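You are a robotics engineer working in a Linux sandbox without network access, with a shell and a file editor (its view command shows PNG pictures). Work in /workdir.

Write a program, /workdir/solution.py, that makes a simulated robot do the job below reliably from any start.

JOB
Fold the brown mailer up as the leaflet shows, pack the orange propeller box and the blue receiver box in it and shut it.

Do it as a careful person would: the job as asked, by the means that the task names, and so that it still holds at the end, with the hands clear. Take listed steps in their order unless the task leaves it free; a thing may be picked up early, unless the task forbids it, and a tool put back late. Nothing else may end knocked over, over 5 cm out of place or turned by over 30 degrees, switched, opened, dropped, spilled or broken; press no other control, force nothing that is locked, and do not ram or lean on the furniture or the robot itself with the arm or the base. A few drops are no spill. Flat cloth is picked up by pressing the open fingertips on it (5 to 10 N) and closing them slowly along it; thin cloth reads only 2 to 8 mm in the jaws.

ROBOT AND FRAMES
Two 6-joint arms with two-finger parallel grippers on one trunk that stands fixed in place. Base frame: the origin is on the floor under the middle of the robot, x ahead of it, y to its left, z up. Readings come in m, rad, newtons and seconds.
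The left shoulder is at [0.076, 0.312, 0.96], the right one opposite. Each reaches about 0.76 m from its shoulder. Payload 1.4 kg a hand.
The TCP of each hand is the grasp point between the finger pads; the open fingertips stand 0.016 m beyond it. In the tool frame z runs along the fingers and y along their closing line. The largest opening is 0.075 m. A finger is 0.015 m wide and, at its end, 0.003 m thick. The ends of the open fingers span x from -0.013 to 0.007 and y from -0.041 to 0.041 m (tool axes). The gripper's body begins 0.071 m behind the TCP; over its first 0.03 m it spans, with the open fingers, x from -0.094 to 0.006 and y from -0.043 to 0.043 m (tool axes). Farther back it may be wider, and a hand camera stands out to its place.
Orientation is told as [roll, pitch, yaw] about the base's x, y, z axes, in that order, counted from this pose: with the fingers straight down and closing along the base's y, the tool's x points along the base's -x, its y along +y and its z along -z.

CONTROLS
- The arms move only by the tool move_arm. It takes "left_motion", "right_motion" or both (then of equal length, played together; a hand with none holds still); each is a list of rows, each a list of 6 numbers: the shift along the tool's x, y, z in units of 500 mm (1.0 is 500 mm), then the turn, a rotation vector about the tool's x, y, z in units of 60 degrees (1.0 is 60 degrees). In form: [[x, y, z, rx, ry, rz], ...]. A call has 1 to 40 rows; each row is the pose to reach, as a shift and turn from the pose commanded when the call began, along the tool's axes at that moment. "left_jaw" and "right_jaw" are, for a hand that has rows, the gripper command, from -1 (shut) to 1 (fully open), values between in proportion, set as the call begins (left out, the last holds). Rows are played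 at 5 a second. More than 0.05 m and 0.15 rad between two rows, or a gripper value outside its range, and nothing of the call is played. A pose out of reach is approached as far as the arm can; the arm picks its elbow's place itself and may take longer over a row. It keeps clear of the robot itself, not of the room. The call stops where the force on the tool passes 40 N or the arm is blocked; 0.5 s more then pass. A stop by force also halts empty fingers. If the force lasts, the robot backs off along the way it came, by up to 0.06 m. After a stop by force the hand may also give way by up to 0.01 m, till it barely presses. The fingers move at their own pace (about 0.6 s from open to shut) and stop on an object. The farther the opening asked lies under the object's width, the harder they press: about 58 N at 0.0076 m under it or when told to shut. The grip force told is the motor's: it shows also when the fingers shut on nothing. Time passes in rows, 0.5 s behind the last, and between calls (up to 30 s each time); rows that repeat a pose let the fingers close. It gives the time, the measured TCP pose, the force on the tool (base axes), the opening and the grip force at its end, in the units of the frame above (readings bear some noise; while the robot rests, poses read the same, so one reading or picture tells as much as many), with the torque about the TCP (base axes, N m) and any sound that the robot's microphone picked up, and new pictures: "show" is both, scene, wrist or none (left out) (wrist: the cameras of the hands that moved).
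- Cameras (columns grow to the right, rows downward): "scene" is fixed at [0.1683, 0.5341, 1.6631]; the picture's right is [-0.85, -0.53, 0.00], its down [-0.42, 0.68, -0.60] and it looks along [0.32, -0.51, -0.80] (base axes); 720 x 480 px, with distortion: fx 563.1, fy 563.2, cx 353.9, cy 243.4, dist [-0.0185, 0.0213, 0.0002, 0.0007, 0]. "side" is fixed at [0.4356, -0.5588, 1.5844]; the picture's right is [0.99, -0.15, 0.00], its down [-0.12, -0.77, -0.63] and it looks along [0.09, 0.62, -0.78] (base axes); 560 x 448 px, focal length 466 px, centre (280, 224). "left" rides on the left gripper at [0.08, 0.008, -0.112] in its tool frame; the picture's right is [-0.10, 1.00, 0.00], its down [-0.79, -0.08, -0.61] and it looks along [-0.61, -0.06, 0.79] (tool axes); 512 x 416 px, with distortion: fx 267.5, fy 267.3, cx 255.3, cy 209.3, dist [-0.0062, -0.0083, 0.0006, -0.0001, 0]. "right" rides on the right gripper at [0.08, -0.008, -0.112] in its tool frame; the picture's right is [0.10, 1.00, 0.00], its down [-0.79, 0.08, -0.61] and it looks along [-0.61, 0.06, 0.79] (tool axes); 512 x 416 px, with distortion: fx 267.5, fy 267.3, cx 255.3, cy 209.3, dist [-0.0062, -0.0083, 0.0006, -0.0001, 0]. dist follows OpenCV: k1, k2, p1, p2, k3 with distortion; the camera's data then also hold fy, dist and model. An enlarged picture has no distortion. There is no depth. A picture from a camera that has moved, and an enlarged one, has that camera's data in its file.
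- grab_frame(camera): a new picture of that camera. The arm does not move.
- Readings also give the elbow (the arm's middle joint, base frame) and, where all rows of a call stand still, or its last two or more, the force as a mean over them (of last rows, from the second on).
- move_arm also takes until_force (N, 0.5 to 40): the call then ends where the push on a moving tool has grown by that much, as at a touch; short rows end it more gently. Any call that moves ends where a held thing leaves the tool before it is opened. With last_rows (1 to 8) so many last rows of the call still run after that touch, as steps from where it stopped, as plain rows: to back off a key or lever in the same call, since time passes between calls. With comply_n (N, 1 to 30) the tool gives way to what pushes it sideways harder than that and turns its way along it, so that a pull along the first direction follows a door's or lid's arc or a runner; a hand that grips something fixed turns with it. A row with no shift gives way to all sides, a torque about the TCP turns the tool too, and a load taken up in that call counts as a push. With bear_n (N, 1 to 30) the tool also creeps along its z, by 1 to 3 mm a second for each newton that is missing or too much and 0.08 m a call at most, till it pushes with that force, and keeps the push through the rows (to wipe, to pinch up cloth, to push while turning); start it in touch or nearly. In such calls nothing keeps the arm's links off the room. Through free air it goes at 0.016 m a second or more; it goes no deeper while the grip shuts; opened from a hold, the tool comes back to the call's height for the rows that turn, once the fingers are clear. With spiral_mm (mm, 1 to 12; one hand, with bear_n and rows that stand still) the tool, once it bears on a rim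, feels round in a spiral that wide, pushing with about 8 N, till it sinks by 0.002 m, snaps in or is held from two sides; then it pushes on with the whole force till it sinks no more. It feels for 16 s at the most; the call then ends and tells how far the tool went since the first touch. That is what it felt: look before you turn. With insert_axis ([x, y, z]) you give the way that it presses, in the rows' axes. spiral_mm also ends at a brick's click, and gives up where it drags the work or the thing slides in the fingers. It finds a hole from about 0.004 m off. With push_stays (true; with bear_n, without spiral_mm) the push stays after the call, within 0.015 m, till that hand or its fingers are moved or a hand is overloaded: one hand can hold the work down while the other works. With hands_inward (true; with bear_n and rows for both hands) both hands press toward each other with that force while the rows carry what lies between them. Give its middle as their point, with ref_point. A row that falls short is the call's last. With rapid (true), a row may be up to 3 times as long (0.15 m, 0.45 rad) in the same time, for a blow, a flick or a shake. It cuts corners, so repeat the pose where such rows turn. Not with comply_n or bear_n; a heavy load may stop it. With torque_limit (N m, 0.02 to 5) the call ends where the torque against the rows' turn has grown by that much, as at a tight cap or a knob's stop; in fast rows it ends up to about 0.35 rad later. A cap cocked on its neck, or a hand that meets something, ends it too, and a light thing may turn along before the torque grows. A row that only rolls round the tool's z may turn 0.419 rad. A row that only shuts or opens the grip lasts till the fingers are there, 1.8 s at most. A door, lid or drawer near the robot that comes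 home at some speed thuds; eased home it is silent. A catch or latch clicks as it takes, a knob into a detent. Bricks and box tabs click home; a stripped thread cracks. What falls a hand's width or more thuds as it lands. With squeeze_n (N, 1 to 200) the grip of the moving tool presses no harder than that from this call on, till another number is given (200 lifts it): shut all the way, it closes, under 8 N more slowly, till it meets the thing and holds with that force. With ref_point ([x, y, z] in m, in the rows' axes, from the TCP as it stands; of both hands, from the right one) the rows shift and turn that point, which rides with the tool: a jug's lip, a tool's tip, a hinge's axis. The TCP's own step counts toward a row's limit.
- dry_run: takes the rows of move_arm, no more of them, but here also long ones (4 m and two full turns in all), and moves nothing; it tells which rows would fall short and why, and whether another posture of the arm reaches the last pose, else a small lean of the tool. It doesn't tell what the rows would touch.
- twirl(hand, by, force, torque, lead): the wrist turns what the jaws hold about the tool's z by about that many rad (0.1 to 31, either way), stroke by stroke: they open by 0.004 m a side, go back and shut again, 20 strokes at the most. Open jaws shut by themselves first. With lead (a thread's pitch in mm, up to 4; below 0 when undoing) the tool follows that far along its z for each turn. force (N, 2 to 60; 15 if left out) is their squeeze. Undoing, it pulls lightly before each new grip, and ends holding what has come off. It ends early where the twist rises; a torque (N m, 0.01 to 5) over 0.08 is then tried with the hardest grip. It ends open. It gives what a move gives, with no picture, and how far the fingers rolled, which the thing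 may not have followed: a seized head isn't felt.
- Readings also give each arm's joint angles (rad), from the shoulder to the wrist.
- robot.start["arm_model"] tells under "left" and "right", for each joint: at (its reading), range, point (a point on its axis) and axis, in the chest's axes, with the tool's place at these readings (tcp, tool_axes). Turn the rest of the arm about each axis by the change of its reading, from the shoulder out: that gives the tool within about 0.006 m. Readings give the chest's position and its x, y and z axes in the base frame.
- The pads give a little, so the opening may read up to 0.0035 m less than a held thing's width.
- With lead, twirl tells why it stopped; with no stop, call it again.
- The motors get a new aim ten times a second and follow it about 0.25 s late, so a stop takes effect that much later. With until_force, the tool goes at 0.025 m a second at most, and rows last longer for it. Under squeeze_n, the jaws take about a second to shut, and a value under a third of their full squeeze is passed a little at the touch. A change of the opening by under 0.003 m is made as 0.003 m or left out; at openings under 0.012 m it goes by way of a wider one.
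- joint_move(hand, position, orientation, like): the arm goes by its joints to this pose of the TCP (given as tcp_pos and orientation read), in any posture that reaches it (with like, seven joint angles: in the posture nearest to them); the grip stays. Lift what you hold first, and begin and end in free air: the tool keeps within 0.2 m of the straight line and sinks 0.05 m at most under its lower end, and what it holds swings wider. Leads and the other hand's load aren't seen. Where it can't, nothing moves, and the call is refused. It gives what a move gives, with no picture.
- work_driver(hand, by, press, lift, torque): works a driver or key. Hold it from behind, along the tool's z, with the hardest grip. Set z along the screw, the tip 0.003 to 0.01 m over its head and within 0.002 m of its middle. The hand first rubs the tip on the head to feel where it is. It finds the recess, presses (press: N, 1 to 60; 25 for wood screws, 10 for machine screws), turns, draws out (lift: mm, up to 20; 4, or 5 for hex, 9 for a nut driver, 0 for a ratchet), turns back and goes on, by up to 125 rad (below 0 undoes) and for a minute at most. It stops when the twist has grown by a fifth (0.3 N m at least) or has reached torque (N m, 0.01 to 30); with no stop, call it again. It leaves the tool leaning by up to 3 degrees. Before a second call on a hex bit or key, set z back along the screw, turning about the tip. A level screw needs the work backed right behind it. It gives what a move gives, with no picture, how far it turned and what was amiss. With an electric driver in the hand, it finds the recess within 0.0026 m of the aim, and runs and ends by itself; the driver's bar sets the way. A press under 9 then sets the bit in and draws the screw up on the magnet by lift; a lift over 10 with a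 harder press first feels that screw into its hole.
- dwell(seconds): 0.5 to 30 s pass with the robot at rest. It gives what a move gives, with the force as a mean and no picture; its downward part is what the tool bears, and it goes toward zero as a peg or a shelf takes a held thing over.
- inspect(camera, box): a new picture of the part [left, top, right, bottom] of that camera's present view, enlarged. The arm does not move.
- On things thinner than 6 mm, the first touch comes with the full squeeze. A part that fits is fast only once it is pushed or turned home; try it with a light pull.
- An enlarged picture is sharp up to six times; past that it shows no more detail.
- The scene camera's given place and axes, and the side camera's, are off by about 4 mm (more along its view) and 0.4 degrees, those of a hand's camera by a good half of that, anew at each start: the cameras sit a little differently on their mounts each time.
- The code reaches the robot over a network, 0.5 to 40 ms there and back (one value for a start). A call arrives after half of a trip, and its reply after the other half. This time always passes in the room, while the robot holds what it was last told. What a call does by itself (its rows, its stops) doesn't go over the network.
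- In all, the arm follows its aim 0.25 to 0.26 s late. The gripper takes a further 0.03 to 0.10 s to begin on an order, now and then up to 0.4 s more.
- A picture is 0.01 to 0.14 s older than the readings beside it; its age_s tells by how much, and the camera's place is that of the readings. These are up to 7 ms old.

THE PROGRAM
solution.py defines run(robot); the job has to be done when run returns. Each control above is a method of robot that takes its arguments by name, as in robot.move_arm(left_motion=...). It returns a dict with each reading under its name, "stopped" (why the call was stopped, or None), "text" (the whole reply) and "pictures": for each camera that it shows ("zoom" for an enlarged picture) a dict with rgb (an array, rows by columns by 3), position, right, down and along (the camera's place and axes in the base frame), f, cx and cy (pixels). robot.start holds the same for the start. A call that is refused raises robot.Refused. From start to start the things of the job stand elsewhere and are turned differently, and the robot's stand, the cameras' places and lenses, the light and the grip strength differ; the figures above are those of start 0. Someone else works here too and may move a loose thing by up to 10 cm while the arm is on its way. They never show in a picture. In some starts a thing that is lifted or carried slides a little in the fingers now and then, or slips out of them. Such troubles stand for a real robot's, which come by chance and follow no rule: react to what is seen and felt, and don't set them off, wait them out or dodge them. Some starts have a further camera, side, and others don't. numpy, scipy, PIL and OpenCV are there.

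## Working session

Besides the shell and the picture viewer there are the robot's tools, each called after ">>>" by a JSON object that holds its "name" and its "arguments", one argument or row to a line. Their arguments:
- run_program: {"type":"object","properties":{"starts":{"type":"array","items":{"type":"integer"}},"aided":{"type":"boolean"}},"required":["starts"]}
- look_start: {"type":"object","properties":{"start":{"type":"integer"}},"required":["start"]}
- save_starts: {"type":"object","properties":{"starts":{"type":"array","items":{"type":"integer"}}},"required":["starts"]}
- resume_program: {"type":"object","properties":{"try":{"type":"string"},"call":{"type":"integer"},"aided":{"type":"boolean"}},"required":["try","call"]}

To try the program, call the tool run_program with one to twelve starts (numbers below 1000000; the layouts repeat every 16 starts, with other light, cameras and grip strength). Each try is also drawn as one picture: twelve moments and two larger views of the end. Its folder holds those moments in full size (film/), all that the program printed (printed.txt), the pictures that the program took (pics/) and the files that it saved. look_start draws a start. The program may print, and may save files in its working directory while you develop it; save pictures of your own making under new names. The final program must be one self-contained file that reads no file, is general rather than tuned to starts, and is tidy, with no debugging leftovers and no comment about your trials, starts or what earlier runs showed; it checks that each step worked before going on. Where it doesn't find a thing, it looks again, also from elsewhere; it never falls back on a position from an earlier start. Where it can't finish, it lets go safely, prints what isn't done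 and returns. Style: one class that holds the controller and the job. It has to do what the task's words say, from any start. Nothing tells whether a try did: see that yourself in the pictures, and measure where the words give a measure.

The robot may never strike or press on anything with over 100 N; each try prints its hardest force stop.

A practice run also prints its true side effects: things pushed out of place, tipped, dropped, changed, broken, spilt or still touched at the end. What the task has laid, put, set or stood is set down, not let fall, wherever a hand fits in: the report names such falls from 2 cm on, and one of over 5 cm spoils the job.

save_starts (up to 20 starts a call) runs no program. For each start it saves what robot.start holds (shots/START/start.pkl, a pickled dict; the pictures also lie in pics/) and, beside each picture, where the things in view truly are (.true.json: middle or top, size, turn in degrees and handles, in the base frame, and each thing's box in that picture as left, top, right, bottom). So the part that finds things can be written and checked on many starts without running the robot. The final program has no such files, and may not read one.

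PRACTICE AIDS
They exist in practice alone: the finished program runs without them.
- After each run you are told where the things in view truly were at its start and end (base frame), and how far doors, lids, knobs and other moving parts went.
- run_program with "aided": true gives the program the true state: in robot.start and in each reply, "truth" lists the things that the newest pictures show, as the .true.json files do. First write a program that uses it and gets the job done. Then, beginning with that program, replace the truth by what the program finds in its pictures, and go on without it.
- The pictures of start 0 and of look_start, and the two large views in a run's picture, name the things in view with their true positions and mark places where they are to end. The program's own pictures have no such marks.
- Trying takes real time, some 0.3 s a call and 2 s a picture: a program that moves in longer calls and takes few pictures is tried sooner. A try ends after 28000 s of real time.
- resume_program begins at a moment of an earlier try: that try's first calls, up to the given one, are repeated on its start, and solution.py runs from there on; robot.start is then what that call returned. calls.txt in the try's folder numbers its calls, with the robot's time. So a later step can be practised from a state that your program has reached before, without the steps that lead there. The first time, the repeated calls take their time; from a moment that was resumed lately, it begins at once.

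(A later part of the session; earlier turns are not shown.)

```bash
cd /workdir && ls && cat src/f_steps.py | head -260
```

```text
bx.py
cal.pkl
cal1.py
cal2.py
cal3.py
calc.py
cast.pkl
dev.py
ed.py
ev.py
ev_new.pkl
ev_new.txt
evs.py
final_092.py
fit.py
geo.py
lg.sh
lib0.py
lib1.py
lint.py
mk.py
o0.txt
o1.txt
off.py
old
p.sh
pics
pics.py
rp.py
runs
sh.py
shots
sm.sh
solution.py
src
start0
t.py
t1.py
t10.py
t11.py
t12.py
t2.py
t3.py
t5.py
t6.py
t7.py
t8.py
t9.py
util.py
v
vp.py
vt.py
vt1.py
vt2.py
vt3.py
vt4.py
vt5.py
x.py
x1.py
x2.py
x3.py
x4.py

    # ---------------------------------------------------------------- sliding the mailer

    def slide(self, tracks):
        """Press the shut fingertips on a thing at the first point of each hand's track and draw it along the rest. The soft
        arms trail their aim, so the aim leads, and at the end it makes up for what is still missing."""
        def slack(hand, way):
            return min(0.1, self.reachable(hand, way[::3] + [shift(z=70) @ way[-1]]))

        def best_way(hand, lean):
            track, ahead = tracks[hand], np.gradient(tracks[hand], axis=0)
            ahead /= np.linalg.norm(ahead, axis=1, keepdims=True) + 0.1
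            points = np.vstack([track[[0] * 4], track + 13 * ahead, track[-1] + 25 * ahead[-1]]) + [0, 0, 1.5]
            return max(([hand_pose(point, SIDE[hand] * camera, lean) for point in points] for camera in (120, 90, 150, 65, 180)),
                       key=lambda way: slack(hand, way))

        ways = max(({hand: best_way(hand, lean) for hand in tracks} for lean in (0, 8, 16, 28, 40)),
                   key=lambda ways: min(slack(*pair) for pair in ways.items()))
        bearing = {'bear_n': self.BEAR, 'insert_axis': (-ways[min(ways)][0][2, :3]).tolist()}
        self.travel({hand: shift(z=4) @ way[0] for hand, way in ways.items()}, dict.fromkeys(ways, 0))
        self.play({hand: way[:-1] + way[-2:-1] for hand, way in ways.items()}, **bearing)
        missing = {hand: np.clip(track[-1] - self.tip(hand)[:3, 3], -20, 20)[:2] for hand, track in tracks.items()}
        self.glide({hand: [shift(*missing[hand]) @ self.aim[hand]] for hand in tracks}, pace=5, rest=2, **bearing)
        self.glide({hand: [shift(z=60) @ self.aim[hand]] for hand in tracks})
        for hand in tracks:
            self.resync(hand)

    def places_toward(self, goal, pivot, share, count):
        """Poses of the mailer on a share of the way to the goal, turning about the pivot."""
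        way = apply(goal, pivot) - apply(self.mailer, pivot)
        swing = wrap(heading(goal[:, 0]) - heading(self.mailer[:, 0]))
        return [shift(*way * min(1, 2 * k if share < 1 else k)) @ self.mailer @ shift(*pivot) @ turn('z', swing * k)
                @ inv(shift(*pivot)) for k in np.linspace(0, share, count)]

    def placed(self, goal, slack=1.0):
        off = inv(goal) @ self.mailer
        return np.hypot(*off[:2, 3]) < 15 * slack and abs(heading(off[:, 0])) < 6 * slack

    def slide_blank(self, goal):
        """Draw and turn the flat blank with both hands to a pose in which both arms can work on it."""
        rows, columns = np.nonzero(cv2.distanceTransform(np.uint8(BLANK.chart >= 0), cv2.DIST_L2, 3)[::10, ::10] > 24)
        spots = np.c_[columns * 10 - 300, rows * 10 - 300, np.full(len(rows), CARD)]

        def usable(share):
            tracks = np.stack([apply(place, spots) for place in self.places_toward(goal, [0, 48, 0], share, 26)], 1)
            return {hand: tracks[(tracks[..., 0].min(1) > max(270, self.mat[0, 0] + 5)) &
                                 (np.hypot(tracks[..., 0] - 60, tracks[..., 1] - 300 * side).max(1) < 505)]
                    for hand, side in SIDE.items()}

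        for _ in self.until(lambda: self.placed(goal), 'the blank would not slide into place', 16):
            swing = abs(wrap(heading(goal[:, 0]) - heading(self.mailer[:, 0])))
            for share in np.array([1, 0.6]) / np.ceil(swing / 60 + 0.01):
                tracks = usable(share)
                apart = tracks['left'][:, None, ::5] - tracks['right'][None, :, ::5]
                score = np.minimum(apart[..., 1].min(2), 270) - 0.05 * np.abs(apart[..., 0]).max(2)
                if score.size and score.max() > 222:
                    left, right = np.unravel_index(score.argmax(), score.shape)
                    self.slide({'left': tracks['left'][left], 'right': tracks['right'][right]})
                    self.mailer = self.places_toward(goal, [0, 48, 0], share, 2)[-1]
                    break
            else:
                way = apply(goal, [0, 48, 0]) - apply(self.mailer, [0, 48, 0])
                starts = apply(self.mailer, spots)
                starts = starts[np.minimum(starts[:, 0], starts[:, 0] + way[0]) > max(270, self.mat[0, 0] + 5)]
                far = {hand: np.hypot(starts[:, 0] - 60, starts[:, 1] - 300 * side) for hand, side in SIDE.items()}
                hand = min(far, key=lambda hand: far[hand].min())
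                start = starts[(np.maximum(far[hand], 470) + 0.1 * np.linalg.norm(starts - self.mailer[:3, 3], axis=1)).argmin()]
                self.park(OTHER[hand])
                self.slide({hand: start + np.outer(np.linspace(0, 1, 26), way)})
                self.mailer = shift(*way) @ self.mailer
            self.watch(*SIDE, stray=30)

    def park(self, *hands):
        away = {hand: self.parked(hand) for hand in hands if np.abs(self.aim[hand] - self.parked(hand)).max() > 1}
        if away:
            self.travel(away)

    # ---------------------------------------------------------------- folding

    def crease(self, panel):
        """Frame on the table under a panel's crease in the flat blank, x pointing away from the middle."""
        return self.mailer @ BLANK.creases[panel][0]

    def across(self, crease, pad, out, lean, reach):
        """A hand that closes across a crease, its camera toward the robot and its fingers swung outward by `out`. The
        point `pad` lies on the closing line at the fingertips, `reach` outward of the middle."""
        side = -np.sign(crease[0, 1])
        middle = np.array(pad) - reach * np.array([cos(out), 0, sin(out)])
        return crease @ hand_pose(middle, 90 * side, lean, -side * out)

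    def hand_at(self, panel):
        """The hand on whose side a panel lies."""
        return 'left' if self.crease(panel)[1, 0] > 0 else 'right'

    def loosen(self, panel, ahead, length, lean, swing):
        """Raise a flat flap a little, so far `ahead` of its middle: one fingertip bears inside the crease while the other
        takes the flap's edge and swings it up."""
        hand, crease = self.hand_at(panel), self.crease(panel)
        along = ahead * np.sign(crease[0, 1])
        self.travel({hand: self.across(crease, [length + 5.5, along, 6], -0.8, lean, 37.5)}, {hand: 75})
        with suppress(InterruptedError):
            self.press(hand, 20)
            self.move(hand, jaw=0, rest=7, squeeze_n=12)
            self.press(hand, 24)
            width, depth = self.opening(hand), self.aim[hand][2, 3] + 1
            inner = (inv(crease) @ self.tip(hand))[0, 3] - width / 2
            for out in range(3, swing + 1, 3):
                if self.opening(hand) > length:
                    self.move(hand, self.across(crease, [inner, along, depth], out, lean, -width / 2), pace=6, rest=0)
                    depth -= np.clip((27 - self.push(hand)) / 4, -1, 2)
            self.robot.dwell(seconds=4)
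        self.say('loosened',hand[0],[panel],((0,0,0),200))
        self.move(hand, shift(z=2) @ self.tip(hand), jaw=75, rest=4, squeeze_n=200)
        self.rise(hand, 40, rest=0)
        self.expect(panel, 10, 6)

    def hold(self, hand, pose, force):
        """Bear on the floor with shut fingers. That may draw the mailer along, so the other hand's camera looks again."""
        self.travel({hand: shift(z=7) @ pose}, {hand: 0})
        self.press(hand, force)
        self.look(OTHER[hand])

    def ramp(self, crease, angle, radius, along, out, beyond, width, lean=12):
        """The outer finger's pad on a flap's edge that stands at an angle, the fingertip `beyond` it."""
        edge = [radius * cos(angle), along, CARD + radius * sin(angle)]
        return self.across(crease, edge, out, lean, width / 2) @ shift(z=beyond)

    def fold_front(self):
        hand = self.hand_at('front')
        self.hold(OTHER[hand], self.across(self.crease('front'), [-87, 0, CARD], 32, 12, 0), 14)
        crease = self.crease('front')
        along = 22 * np.sign(crease[0, 1])

        def pose(angle, radius):
            return self.ramp(crease, angle, radius, along, np.interp(angle, [16, 50, 140], [-24, -28, -26]),
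                             np.interp(angle, [26, 58, 90, 140], [12, 14, 11, 6]), 24)

        self.travel({hand: self.across(crease, [62, along, 3], -24, 12, 12)}, {hand: 24})
        self.move(hand, pose(26, 50), pace=6, rest=0)
        self.move(hand, *[pose(angle, np.interp(angle, [26, 60], [50, 53])) for angle in range(30, 143, 4)], pace=8)
        self.say('front on',hand[0],['front','left front ear'],((0,0,0),200))
        self.robot.dwell(seconds=12)
        self.move(hand, *[pose(angle, 55) for angle in range(134, 65, -6)], pace=8, rest=0)
        self.rise(hand, 45)
        self.rise(OTHER[hand], 30)
        self.expect('front', 90, 35)
        for end in SIDE:
            self.expect(end + ' front ear', -24, 12)

    def fold_back(self):
        hand = self.hand_at('back')
        self.hold(OTHER[hand], self.across(self.crease('back'), [-37, 0, CARD], 31, 12, 0), 17)
        crease = self.crease('back')
        P=['back','lid','tuck']; Z=((0,60,50),200)

        def under(angle, radius):
            return self.ramp(crease, angle, radius, 0, np.interp(angle, [3, 20, 45, 70], [-24, -28, -22, -4]),
                             np.interp(angle, [3, 15, 50], [8, 12, 20]), 40)

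        def holding(angle, grip, back=0, lead=0):
            hinge = np.array([57 * cos(angle), 0, 57 * sin(angle) + CARD / 2])
            return self.across(crease, hinge + grip * np.array([sin(back), 0, cos(back)]), -back, 12, lead)

        def leading(angle):
            return holding(angle, grip - np.interp(angle, [0, 20, 80, 104], [0, -2, -1, 3]),
                           np.interp(angle, [40, 90, 112, 140], [0, 18, 18, 0]),
                           np.interp(angle, [0, 50, 95, 112, 138], [4, 18, 18, 8, 3]))

        def wall():
            return heading(apply(inv(crease) @ self.tip(hand), [0, 0, grip])[::2])

        edge = apply(inv(BLANK.creases['back'][0]) @ panel_frames(self.fold)['tuck'], [0, 260.5, -CARD])[::2]
        first, radius = max(2.8, heading(edge)), np.hypot(*edge)
        start = shift(*crease[:3, 0] * 13) @ under(first, radius)
        self.travel({hand: start @ shift(z=-first / 2)}, {hand: 40})
        scoop = [under(angle, radius - np.interp(angle, [3, 10, 70], [0, 2, 4])) for angle in np.arange(first, 71, 2.5)]
        self.move(hand, start, *scoop, self.across(crease, [70, 0, 96], -2, 12, 20), pace=10)
        self.move(hand, holding(0, 88), jaw=0, rest=5)
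        self.press(hand, 6)
        grip = self.tip(hand)[2, 3] - CARD / 2
        self.move(hand, *map(leading, range(0, 97, 4)), pace=6)
        self.say('96 %.0f'%wall(),hand[0],P,Z)
        angle = 96
        while wall() < 106 and angle < 124:
            angle += 6
            self.move(hand, leading(angle), pace=6)
        away = self.across(crease, [-84, 0, 80], 31, 12, 0)
        self.move(OTHER[hand], away, shift(*crease[:3, 0] * -100) @ away)
        self.move(hand, *map(leading, range(angle + 4, 155, 4)), pace=6)
        self.say('back on',hand[0],P,Z)
        self.robot.dwell(seconds=12)
        self.move(hand, *[holding(angle, grip, (148 - angle) / 3) for angle in range(144, 91, -4)], pace=6)
        self.move(hand, jaw=45, rest=3)
        self.move(hand, self.aim[hand] @ shift(z=-95))
        for panel, angle, doubt in (('back', 87, 28), ('lid', -23, 28), ('tuck', 20, 15), ('left back ear', -20, 12),
                                    ('right back ear', -20, 12), ('left wing', 0, 5), ('right wing', 0, 5)):
            self.expect(panel, angle, doubt)

    def steer(self, goal, slack=1.0):
        """Take the front wall between the fingers and draw the mailer to a pose."""
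        if self.placed(goal, slack):
            return
        for _ in self.until(lambda: self.placed(goal), 'the mailer would not turn into place', 6):
            lid = self.obstacles([])
            lid = lid[np.abs(lid[:, 2]) > 70]
            grips = [(hand, hand_pose([30 * side, -51 - 45 * cos(self.fold['front']), 34], 90 - 90 * side, lean))
                     for hand in SIDE for side in (1, -1) for lean in (0, 15, 30)]
            grips = [(hand, grip) for hand, grip in grips if self.mailer[1, 1] * SIDE[hand] < 0.5
                     and self.apart(self.balls(hand, self.mailer @ grip, 44), lid) > 3
                     and self.reachable(hand, [self.mailer @ grip]) > 0.05]
            if not grips:
                return
            for share in (1, 0.6, 0.3):
                places = self.places_toward(goal, [0, 0, 0], share, 25)
                slacks = [min(self.reachable(hand, [shift(z=z) @ place @ grip for place in places[::6] for z in (0, 60)]),
                              0.05 + self.apart(self.balls(hand, self.mailer @ grip, 44), lid) / 60) for hand, grip in grips]
                if max(slacks) > 0.05:
                    break
            hand, grip = grips[np.argmax(slacks)]
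            self.park(OTHER[hand])
            self.travel({hand: shift(z=50) @ self.mailer @ grip}, {hand: 44})
            self.move(hand, self.mailer @ grip, pace=10)
            self.move(hand, jaw=0, rest=5)
            self.move(hand, *[shift(z=2.5) @ place @ grip for place in places], places[-1] @ grip, pace=8, rest=2)
            self.move(hand, jaw=30, rest=4)
            self.rise(hand, 60)
            self.mailer = places[-1]
            self.watch(*SIDE, stray=14)

    def beside(self, hand, point, lean, out, reach=0.0):
        """A hand at its own end of the mailer, closing along X, with the camera toward the robot and the wrist tilted
        outward. The point's X counts outward; it lies on the closing line, `reach` inward of the fingertips' middle."""
        x, y, z = point
        side = SIDE[hand]
        return self.at([-side * (x + reach * cos(out)), y, z - reach * sin(out)], -90, lean, side * out)

    def hold_floor(self, hand, y=0):
        if self.tip(hand)[2, 3] > 15:
            self.stand_by(OTHER[hand], out=110)
            self.hold(hand, self.beside(hand, [14, y, CARD], 24, 22), 22)

    def fold_ear(self, hand, wall):
        """Sweep an ear inward with the shut fingertips, low down so that its wall hardly gives."""
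        ear, last = f'{hand} {wall} ear', 146

        def pose(angle, behind=6):
            give = np.interp(angle, [90, 150], [0, 6])
            frame = panel_frames({**self.fold, ear: angle, wall: min(87, self.fold[wall]) - give})[ear]
            x, y, z = apply(frame, [-SIDE[hand] * 119, 66 if wall == 'back' else -66, -behind])
            return self.beside(hand, [abs(x), y, z], np.interp(angle, [0, 70], [14, 31 if wall == 'back' else 23]), 47)

        first = self.fold[ear] - 3
        start = pose(first, 20)
        self.travel({hand: start @ shift(z=-40)}, {hand: 0})
        self.move(hand, start, *map(pose, np.linspace(first, last, 18)), pace=8, rest=2)
        self.robot.dwell(seconds=6)
        self.move(hand, *map(pose, np.linspace(last, 60, 10)), pose(60) @ shift(z=-50), pace=10)
        self.say('ear off','',[wall,ear],((-SIDE[hand]*80,0,30),110))
        self.expect(ear, 86, 35)
        self.expect(wall, self.fold[wall] - 5, 8)
```

```bash
cd /workdir && cat x2.py && diff old/src_092/f_steps.py src/f_steps.py; diff -rq old/src_092 src
```

```text
def run(robot):
    class D(Dev):
        BEAR=6
        def slide(s,tracks):
            s.robot.grab_frame(camera='scene'); M0=s.true_state()[0]
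            Dev.slide(s,tracks)
            s.robot.grab_frame(camera='scene'); M1=s.true_state()[0]
            for h,t in tracks.items():
                if t[0,2]<5: print('  slide',h,_i(t[0,:2]),'>',_i(t[-1,:2]),'spot',_i(apply(inv(M0),t[0])[:2]),'len',round(np.linalg.norm(t[-1]-t[0])),'slip',round(np.linalg.norm(apply(M1@inv(M0),t[0])-t[-1])),s._end[h])
            print('now',_i([*M1[:2,3],heading(M1[:,0])]),'goal',_i([*s.crosswise[:2,3],heading(s.crosswise[:,0])]))
        def play(s,paths,jaws=None,**o):
            Dev.play(s,paths,jaws,**o)
            if 'bear_n' in o: print('axis',o.get('insert_axis'),s.reply['text'].split('time_s')[0][:200])
            if 'bear_n' in o: s._end={h:'z %.1f e %s F %s'%(s.tip(h)[2,3],_i((s.tip(h)-s.aim[h])[:3,3]),_i(s.reply[h+'_force'])) for h in paths}
    j=begin(robot,D); j.VERB=0; j.QUIET=1; j.work_through(j.prepare); j.check('prepare'); j.work_through(j.clear_way); j.check('clear_way'); print('mat',j.mat.ravel())
    j.slide_blank(j.crosswise)
5,17c5,25
<         """Press the shut fingertips on a thing at the first point of each hand's track and draw it along the rest."""
<         poses = {}
<         for hand, track in tracks.items():
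<             way = track[-1] - track[-2]
<             lag = way / np.linalg.norm(way) * min(14, 4 + np.linalg.norm(track[-1] - track[0]) / 2)
<             track = np.vstack([track, track[-1] + np.outer([0.5, 1, 1, 1], lag)]) + [0, 0, 1.5]
<             choices = [[hand_pose(point, SIDE[hand] * camera, lean) for point in track]
<                        for lean in (0, 8, 16, 28, 40) for camera in (120, 90, 150, 65, 180)]
<             poses[hand] = max(choices, key=lambda choice: min(0.1, self.reachable(hand, choice[::3] + [shift(z=70) @ choice[-1]])))
<         self.travel({hand: shift(z=4) @ poses[hand][0] for hand in poses}, dict.fromkeys(poses, 0))
<         self.play({hand: poses[hand][:1] * 4 + poses[hand] for hand in poses}, bear_n=4)
<         self.glide({hand: [shift(z=60) @ self.aim[hand]] for hand in poses})
<         for hand in poses:
---
>         """Press the shut fingertips on a thing at the first point of each hand's track and draw it along the rest. The soft
>         arms trail their aim, so the aim leads, and at the end it makes up for what is still missing."""
>         def slack(hand, way):
>             return min(0.1, self.reachable(hand, way[::3] + [shift(z=70) @ way[-1]]))
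> 
>         def best_way(hand, lean):
>             track, ahead = tracks[hand], np.gradient(tracks[hand], axis=0)
>             ahead /= np.linalg.norm(ahead, axis=1, keepdims=True) + 0.1
>             points = np.vstack([track[[0] * 4], track + 13 * ahead, track[-1] + 25 * ahead[-1]]) + [0, 0, 1.5]
>             return max(([hand_pose(point, SIDE[hand] * camera, lean) for point in points] for camera in (120, 90, 150, 65, 180)),
>                        key=lambda way: slack(hand, way))
> 
>         ways = max(({hand: best_way(hand, lean) for hand in tracks} for lean in (0, 8, 16, 28, 40)),
>                    key=lambda ways: min(slack(*pair) for pair in ways.items()))
>         bearing = {'bear_n': self.BEAR, 'insert_axis': (-ways[min(ways)][0][2, :3]).tolist()}
>         self.travel({hand: shift(z=4) @ way[0] for hand, way in ways.items()}, dict.fromkeys(ways, 0))
>         self.play({hand: way[:-1] + way[-2:-1] for hand, way in ways.items()}, **bearing)
>         missing = {hand: np.clip(track[-1] - self.tip(hand)[:3, 3], -20, 20)[:2] for hand, track in tracks.items()}
>         self.glide({hand: [shift(*missing[hand]) @ self.aim[hand]] for hand in tracks}, pace=5, rest=2, **bearing)
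>         self.glide({hand: [shift(z=60) @ self.aim[hand]] for hand in tracks})
>         for hand in tracks:
33c41
<         rows, columns = np.nonzero(cv2.distanceTransform(np.uint8(BLANK.chart >= 0), cv2.DIST_L2, 3)[::10, ::10] > 18)
---
>         rows, columns = np.nonzero(cv2.distanceTransform(np.uint8(BLANK.chart >= 0), cv2.DIST_L2, 3)[::10, ::10] > 24)
42c50
<         for _ in self.until(lambda: self.placed(goal), 'the blank would not slide into place', 9):
---
>         for _ in self.until(lambda: self.placed(goal), 'the blank would not slide into place', 16):
Files old/src_092/a_head.py and src/a_head.py differ
Files old/src_092/d_vision.py and src/d_vision.py differ
Files old/src_092/f_steps.py and src/f_steps.py differ
```

```bash
cd /workdir && cat src/c_motion.py
```

```text
class MailerJob:
    """Controller and job. A step that is cut short raises InterruptedError: its stage is then taken up again from what
    is seen. RuntimeError ends the job."""

    def __init__(self, robot):
        self.robot = robot
        self.reply = robot.start
        self.error = {hand: np.zeros(24) for hand in SIDE}
        self.command = {hand: self.read_pose(hand) for hand in SIDE}
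        self.aim = {hand: self.tip(hand) for hand in SIDE}
        pictures = {camera: make_view(picture) for camera, picture in robot.start['pictures'].items()}
        self.seat = {hand: inv(self.read_pose(hand)) @ pictures[hand].given for hand in SIDE}
        self.fixed = {camera: view for camera, view in pictures.items() if camera not in SIDE}
        self.skew = {camera: np.zeros(6) for camera in pictures}
        self.mat = np.array([[130.0, -600], [830, 600]])
        self.mailer = self.seen_at = self.crosswise = self.bench = self.shutting = shift(400)
        self.fold, self.otherwise, self.doubt = dict(FLAT), dict(FLAT), {}
        self.box = {}
        self.clicks = 0

    # ---------------------------------------------------------------- arm model

    @staticmethod
    def links(hand, joints):
        """Frames at the shoulder, elbow, forearm's end, wrist and fingertips."""
        side, q = SIDE[hand], np.degrees(joints)
        shoulder = shift(60, 300 * side, 960 - TABLE_HEIGHT) @ turn('z', -side * q[0]) @ shift(20) @ turn('y', q[1])
        elbow = shoulder @ shift(z=264) @ turn('y', q[2])
        forearm = elbow @ shift(-60, 0, 245) @ turn('y', q[3] - 180)
        wrist = forearm @ shift(z=-74) @ turn('x', side * (q[4] - 90))
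        return shoulder, elbow, forearm, wrist, wrist @ turn('z', side * q[5]) @ turn('y', 180) @ shift(44, 0, 182.3)

    @staticmethod
    def solve(hand, pose):
        """Joint angles for a fingertip pose of the ideal arm, and the slack (rad) to its limits."""
        side = SIDE[hand]
        wrist = apply(pose, [-44, 0, -182.3]) - [60, 300 * side, 960 - TABLE_HEIGHT]
        swing = np.arctan2(wrist[1], wrist[0])
        m = turn('z', -np.degrees(swing)) @ pose @ turn('y', 180)
        pitch = np.arctan2(m[0, 2], m[2, 2])
        out, up = np.hypot(*wrist[:2]) - 20 + 74 * np.sin(pitch), wrist[2] + 74 * np.cos(pitch)
        upper, fore = 264, np.hypot(245, 60)
        stretch = (out ** 2 + up ** 2 - upper ** 2 - fore ** 2) / (2 * upper * fore)
        bend = np.arccos(np.clip(stretch, -1, 1))
        q2 = np.arctan2(out, up) - np.arctan2(fore * np.sin(bend), upper + fore * np.cos(bend))
        q3 = bend + np.arctan2(60, 245)
        q = np.array([-side * swing, q2, q3, pitch + np.pi - q2 - q3, np.pi / 2 - side * np.arcsin(np.clip(m[1, 2], -1, 1)),
                      side * np.arctan2(m[1, 0], m[1, 1])])
        return q, min((q - JOINT_RANGE[:, 0]).min(), (JOINT_RANGE[:, 1] - q).min(), 2 * (0.97 - stretch))

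    def weight_torques(self, hand, joints):
        shoulder, elbow, forearm, wrist, tips = self.links(hand, joints)
        pivots = np.array([frame[:3, 3] for frame in (shoulder, elbow, forearm, wrist, wrist)])
        axes = np.array([shoulder[:3, 1]] * 3 + [SIDE[hand] * wrist[:3, 0], SIDE[hand] * wrist[:3, 2]])
        centres = np.array([pivots[:2].mean(0), pivots[1:3].mean(0), pivots[3], pivots[3], apply(tips, [-40, 0, -96])])
        arms = (centres[None] - pivots[:, None]) * np.triu(np.tile([1.5, 1.0, 0.45, 0.4, 0.6], (5, 1)))[..., None]
        arms = arms.sum(1) * 9.8e-3
        return np.r_[0, arms[:, 0] * axes[:, 1] - arms[:, 1] * axes[:, 0]]

    def mount(self, hand, error):
        foot = shift(60, 300 * SIDE[hand], 180)
        return foot @ twist(error[18:24]) @ inv(foot)

    def true_pose(self, hand, read):
        """Where the fingertips are when the motors give this pose. The error holds the joints' offsets and sag, and the
        misalignments of the hand and of the arm's foot."""
        error, joints = self.error[hand], self.solve(hand, read)[0]
        joints = joints + error[:6] + error[6:12] * self.weight_torques(hand, joints)
        return self.mount(hand, error) @ self.links(hand, joints)[-1] @ twist(error[12:18])

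    def joints_for(self, hand, pose):
        """Motor angles that bring the fingertips to a true pose, and the slack to the limits."""
        error = self.error[hand]
        joints, slack = self.solve(hand, inv(self.mount(hand, error)) @ pose @ inv(twist(error[12:18])))
        joints = joints - error[:6] - error[6:12] * self.weight_torques(hand, joints)
        return joints, min(slack, (joints - JOINT_RANGE[:, 0]).min(), (JOINT_RANGE[:, 1] - joints).min())

    # ---------------------------------------------------------------- readings

    def read_pose(self, hand):
        pose = shift(*np.array(self.reply[hand + '_tcp_pos']) * 1000 - [0, 0, TABLE_HEIGHT])
        pose[:3, :3] = Rotation.from_euler('xyz', self.reply[hand + '_orientation']).as_matrix()
        return pose @ turn('y', 180) @ shift(z=16)

    def tip(self, hand):
        return self.true_pose(hand, self.read_pose(hand))

    def opening(self, hand):
        return self.reply[hand + '_grip_width'] * 1000

    def push(self, hand):
        return self.reply[hand + '_force'][2]

    # ---------------------------------------------------------------- motion

    def play(self, paths, jaws=None, **options):
        """Play a list of true poses for each hand, one a row."""
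        count = max(len(path) for path in paths.values())
        paths = {hand: path + path[-1:] * (count - len(path)) for hand, path in paths.items()}
        motions, ends = {}, {}
        for hand, path in paths.items():
            solved = [self.joints_for(hand, pose) for pose in path[:40]]
            if min(slack for _, slack in solved) < -0.04:
                raise InterruptedError(f'the {hand} arm cannot reach')
            reads = [self.links(hand, joints)[-1] for joints, _ in solved]
            rows = [untwist(inv(self.command[hand] @ shift(z=-16)) @ read @ shift(z=-16)) for read in reads]
            motions[hand + '_motion'] = (rows / np.repeat([500, np.pi / 3], 3)).tolist()
            if jaws and hand in jaws:
                motions[hand + '_jaw'] = float(np.clip(jaws[hand] / 37.5 - 1, -1, 1))
            ends[hand] = reads[-1], path[len(reads) - 1]
        self.reply = self.robot.move_arm(**motions, **options)
        self.clicks += 'click' in self.reply['text']
        stop, played = self.reply['stopped'], 40
        if stop:
            paths = {hand: paths.get(hand, [self.aim[hand]] * count) for hand in SIDE}
        for hand in paths:
            self.command[hand], self.aim[hand] = (self.read_pose(hand), self.tip(hand)) if stop else ends[hand]
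        if stop:
            if 'left the tool' not in stop:
                raise InterruptedError('a hand has met something')
            played = min(count - 1, int(re.search(r'row (\d+)', stop).group(1)))
            paths = {hand: path[:played] + self.line(self.aim[hand], [path[played]], 20) + path[played + 1:]
                     for hand, path in paths.items()}
        if played < count:
            self.play({hand: path[played:] for hand, path in paths.items()}, jaws, **options)

    def resync(self, hand):
        """In free air, put the robot's commanded pose back to one that is known here."""
        self.command[hand], self.aim[hand] = self.read_pose(hand), self.tip(hand)
        self.reply = self.robot.joint_move(hand=hand, position=self.reply[hand + '_tcp_pos'],
                                           orientation=self.reply[hand + '_orientation'], like=self.reply[hand + '_joint angles'])

    def line(self, start, poses, pace):
        """Rows along straight pieces through the poses, at most `pace` mm apart."""
        rows = []
        for end in poses:
            way, swing = end[:3, 3] - start[:3, 3], untwist(inv(start) @ end)[3:]
            count = int(max(np.linalg.norm(way) / pace, np.linalg.norm(swing) / min(0.12, pace / 100)) + 0.999) or 1
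            rows += [shift(*way * k) @ start @ twist([0, 0, 0, *swing * k]) for k in np.arange(1, count + 1) / count]
            start = end
        return rows

    def glide(self, ways, pace=20, rest=1, jaws=None, **options):
        """Move each hand along straight pieces through its poses, then let it rest for some rows."""
        rows = {hand: self.line(self.aim[hand], poses, pace) for hand, poses in ways.items()}
        self.play({hand: path + path[-1:] * rest for hand, path in rows.items()}, jaws, **options)

    def move(self, hand, *poses, jaw=None, **options):
        self.glide({hand: poses or [self.aim[hand]]}, jaws=None if jaw is None else {hand: jaw}, **options)

    def rise(self, hand, height, **options):
        self.move(hand, shift(z=height) @ self.aim[hand], **options)

    def balls(self, hand, pose, width):
        """Centres and radii of balls that cover the hand and the forearm."""
        _, elbow, forearm, *_ = self.links(hand, self.solve(hand, pose)[0])
        half = np.vstack([FINGER_BALLS + [0, width / 2, 0, 0], BODY_BALLS])
        both = np.vstack([half, half * [1, -1, 1, 1]])
        arm = [apply(forearm, [60, 0, -74]), forearm[:3, 3], *apply(elbow, [[-60, 0, z] for z in (180, 120, 60)])]
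        return np.vstack([np.c_[apply(pose, both[:, :3]), both[:, 3]], np.c_[arm, [42, 52, 38, 38, 38]]])

    def upper_arm(self, hand, pose):
        shoulder, elbow, *_ = self.links(hand, self.solve(hand, pose)[0])
        return np.c_[np.linspace(shoulder[:3, 3], elbow[:3, 3], 6), np.full(6, 48)]

    def body_gap(self, hand, pose, balls):
        """How far a hand's balls keep from the robot's own shelf and from its upper arm."""
        shelf = np.maximum(balls[:, 0] - SHELF[0], balls[:, 2] - SHELF[1]) - balls[:, 3]
        return min(shelf.min(), self.apart(balls[:-5], self.upper_arm(hand, pose)))

    def reachable(self, hand, poses):
        """The least slack along the poses; negative also where the hand would come near the robot itself."""
        return min(min(self.joints_for(hand, pose)[1], self.body_gap(hand, pose, self.balls(hand, pose, 20)) / 100 - 0.08)
                   for pose in poses)

    def obstacles(self, hands):
        """Balls that cover the raised card and those hands."""
        card = np.vstack([np.vstack([outline, (outline[::2] + outline.mean(0)) / 2]) for outline in self.outline()])
        card = card[card[:, 2] > 15]
        return np.vstack([np.c_[card, np.full(len(card), 4)], [[0, 0, -999, 0]],
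                          *[self.balls(hand, self.aim[hand], self.opening(hand)) for hand in hands]])

    @staticmethod
    def apart(balls, others):
        return (cdist(balls[:, :3], others[:, :3]) - balls[:, 3:] - others[:, 3]).min()

    def gap(self, hand, pose, width, obstacles):
        balls = self.balls(hand, pose, width)
        leaflet = max(560, self.mat[1, 0] - 65) + 0.5 * balls[:, 2] - balls[:, 0] - balls[:, 3]
        return min(self.apart(balls, obstacles), self.body_gap(hand, pose, balls), (balls[:, 2] - balls[:, 3]).min() - 20,
                   leaflet.min() + 10, self.clutter_gap(balls))

    def clutter_gap(self, balls):
        """How far the balls keep from the low things that lie beside the mat."""
        inward = np.minimum(balls[:, 1] - self.mat[0, 1], self.mat[1, 1] - balls[:, 1])
        return (np.maximum(inward + 60, balls[:, 2] - 45) - balls[:, 3]).min()

    def swing(self, hand, *stops):
        """Poses along straight pieces between the stops, turning the way that the joints allow."""
        for start, end in zip(stops, stops[1:]):
            first, last = self.joints_for(hand, start)[0], self.joints_for(hand, end)[0]
            for k in np.linspace(0, 1, 2 + int(np.abs(last - first).max() / 0.08))[1:-1]:
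                pose = self.true_pose(hand, self.links(hand, first + k * (last - first))[-1])
                pose[:3, 3] = start[:3, 3] + k * (end[:3, 3] - start[:3, 3])
                yield pose
            yield end

    def route(self, hand, goal, width, obstacles):
        """The rows of the freest of several ways to the goal: up, over and down, slowing at the end."""
        def cost(rows):
            slack = min(self.joints_for(hand, pose)[1] for pose in rows)
            nearness = sum(max(0, 30 - self.gap(hand, pose, width, obstacles)) ** 2 / 20 for pose in rows)
            return len(rows) + 1e6 * max(0, -slack) + nearness

        def lifted(pose, height):
            return max((shift(z=k * max(0, height - pose[2, 3])) @ pose for k in (1, 0.6, 0.3, 0)),
                       key=lambda stop: min(0.02, self.joints_for(hand, stop)[1]))

        best = np.inf, None
        for via in ([], [hand_pose([320, self.mailer[1, 3] + 150 * SIDE[hand], 140], 150 * SIDE[hand], 15)], [self.parked(hand)]):
            for height in (70, 110, 150, 200):
                stops = [lifted(pose, height) for pose in (self.aim[hand], *via, goal)]
                rows = self.line(self.aim[hand], [stops[0], *self.swing(hand, *stops), goal], 35)
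                best = min(best, (cost(rows), rows), key=lambda choice: choice[0])
            if best[0] < 150:
                break
        return best[1][:-1] + self.line(best[1][-2], [goal], 12)

    def travel(self, goals, jaws=None):
        """Bring the hands to their goals through free air. One that bears on the mailer's floor first rises out of it."""
        for hand in goals:
            if self.aim[hand][2, 3] < 10:
                self.rise(hand, 75 - self.aim[hand][2, 3], rest=0)
        obstacles = self.obstacles([hand for hand in SIDE if hand not in goals])
        routes = {hand: self.route(hand, goal, (jaws or {}).get(hand, self.opening(hand)), obstacles)
                  for hand, goal in goals.items()}
        self.play({hand: rows + rows[-1:] for hand, rows in routes.items()}, jaws, squeeze_n=200)
        if any(np.linalg.norm((self.tip(hand) - goal)[:3, 3]) > 22 for hand, goal in goals.items()):
            for hand in goals:
                self.resync(hand)
            raise InterruptedError('an arm has halted on its way')

    def parked(self, hand):
        return hand_pose([300, 330 * SIDE[hand], 170], 150 * SIDE[hand], 10)

    def at(self, point, camera, lean=0.0, tilt=0.0):
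        """A hand pose given in the mailer frame."""
        return self.mailer @ hand_pose(point, camera, lean, tilt)

    def press(self, hand, force, depth=28):
        """Lower a hand until it bears on something with that force."""
        def bearing():
            return self.tip(hand)[2, 3] - self.aim[hand][2, 3] > 2.2 or self.push(hand) > 26

        lowest = self.aim[hand][2, 3] - depth
        while self.aim[hand][2, 3] > lowest and not (bearing() and self.push(hand) > force - 1.5):
            self.rise(hand, -np.clip((force - self.push(hand)) / 4, 1, 3), rest=0)
        if not bearing():
            raise InterruptedError('a hand has found nothing to bear on')

    def draw_back(self, hand):
        """Draw a hand back along its fingers from whatever it touches, as far as the arm reaches."""
        ends = [shift(z=up) @ self.tip(hand) @ shift(z=-back) for up, back in ((10, 80), (10, 50), (0, 30), (0, 0))]
        self.move(hand, shift(z=2) @ self.tip(hand), max(ends, key=lambda end: min(0.02, self.reachable(hand, [end]))))

    def let_go(self):
        for hand in SIDE:
            self.move(hand, self.tip(hand), jaw=min(75, self.opening(hand) + 10), rest=3, squeeze_n=200)
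            self.draw_back(hand)
```

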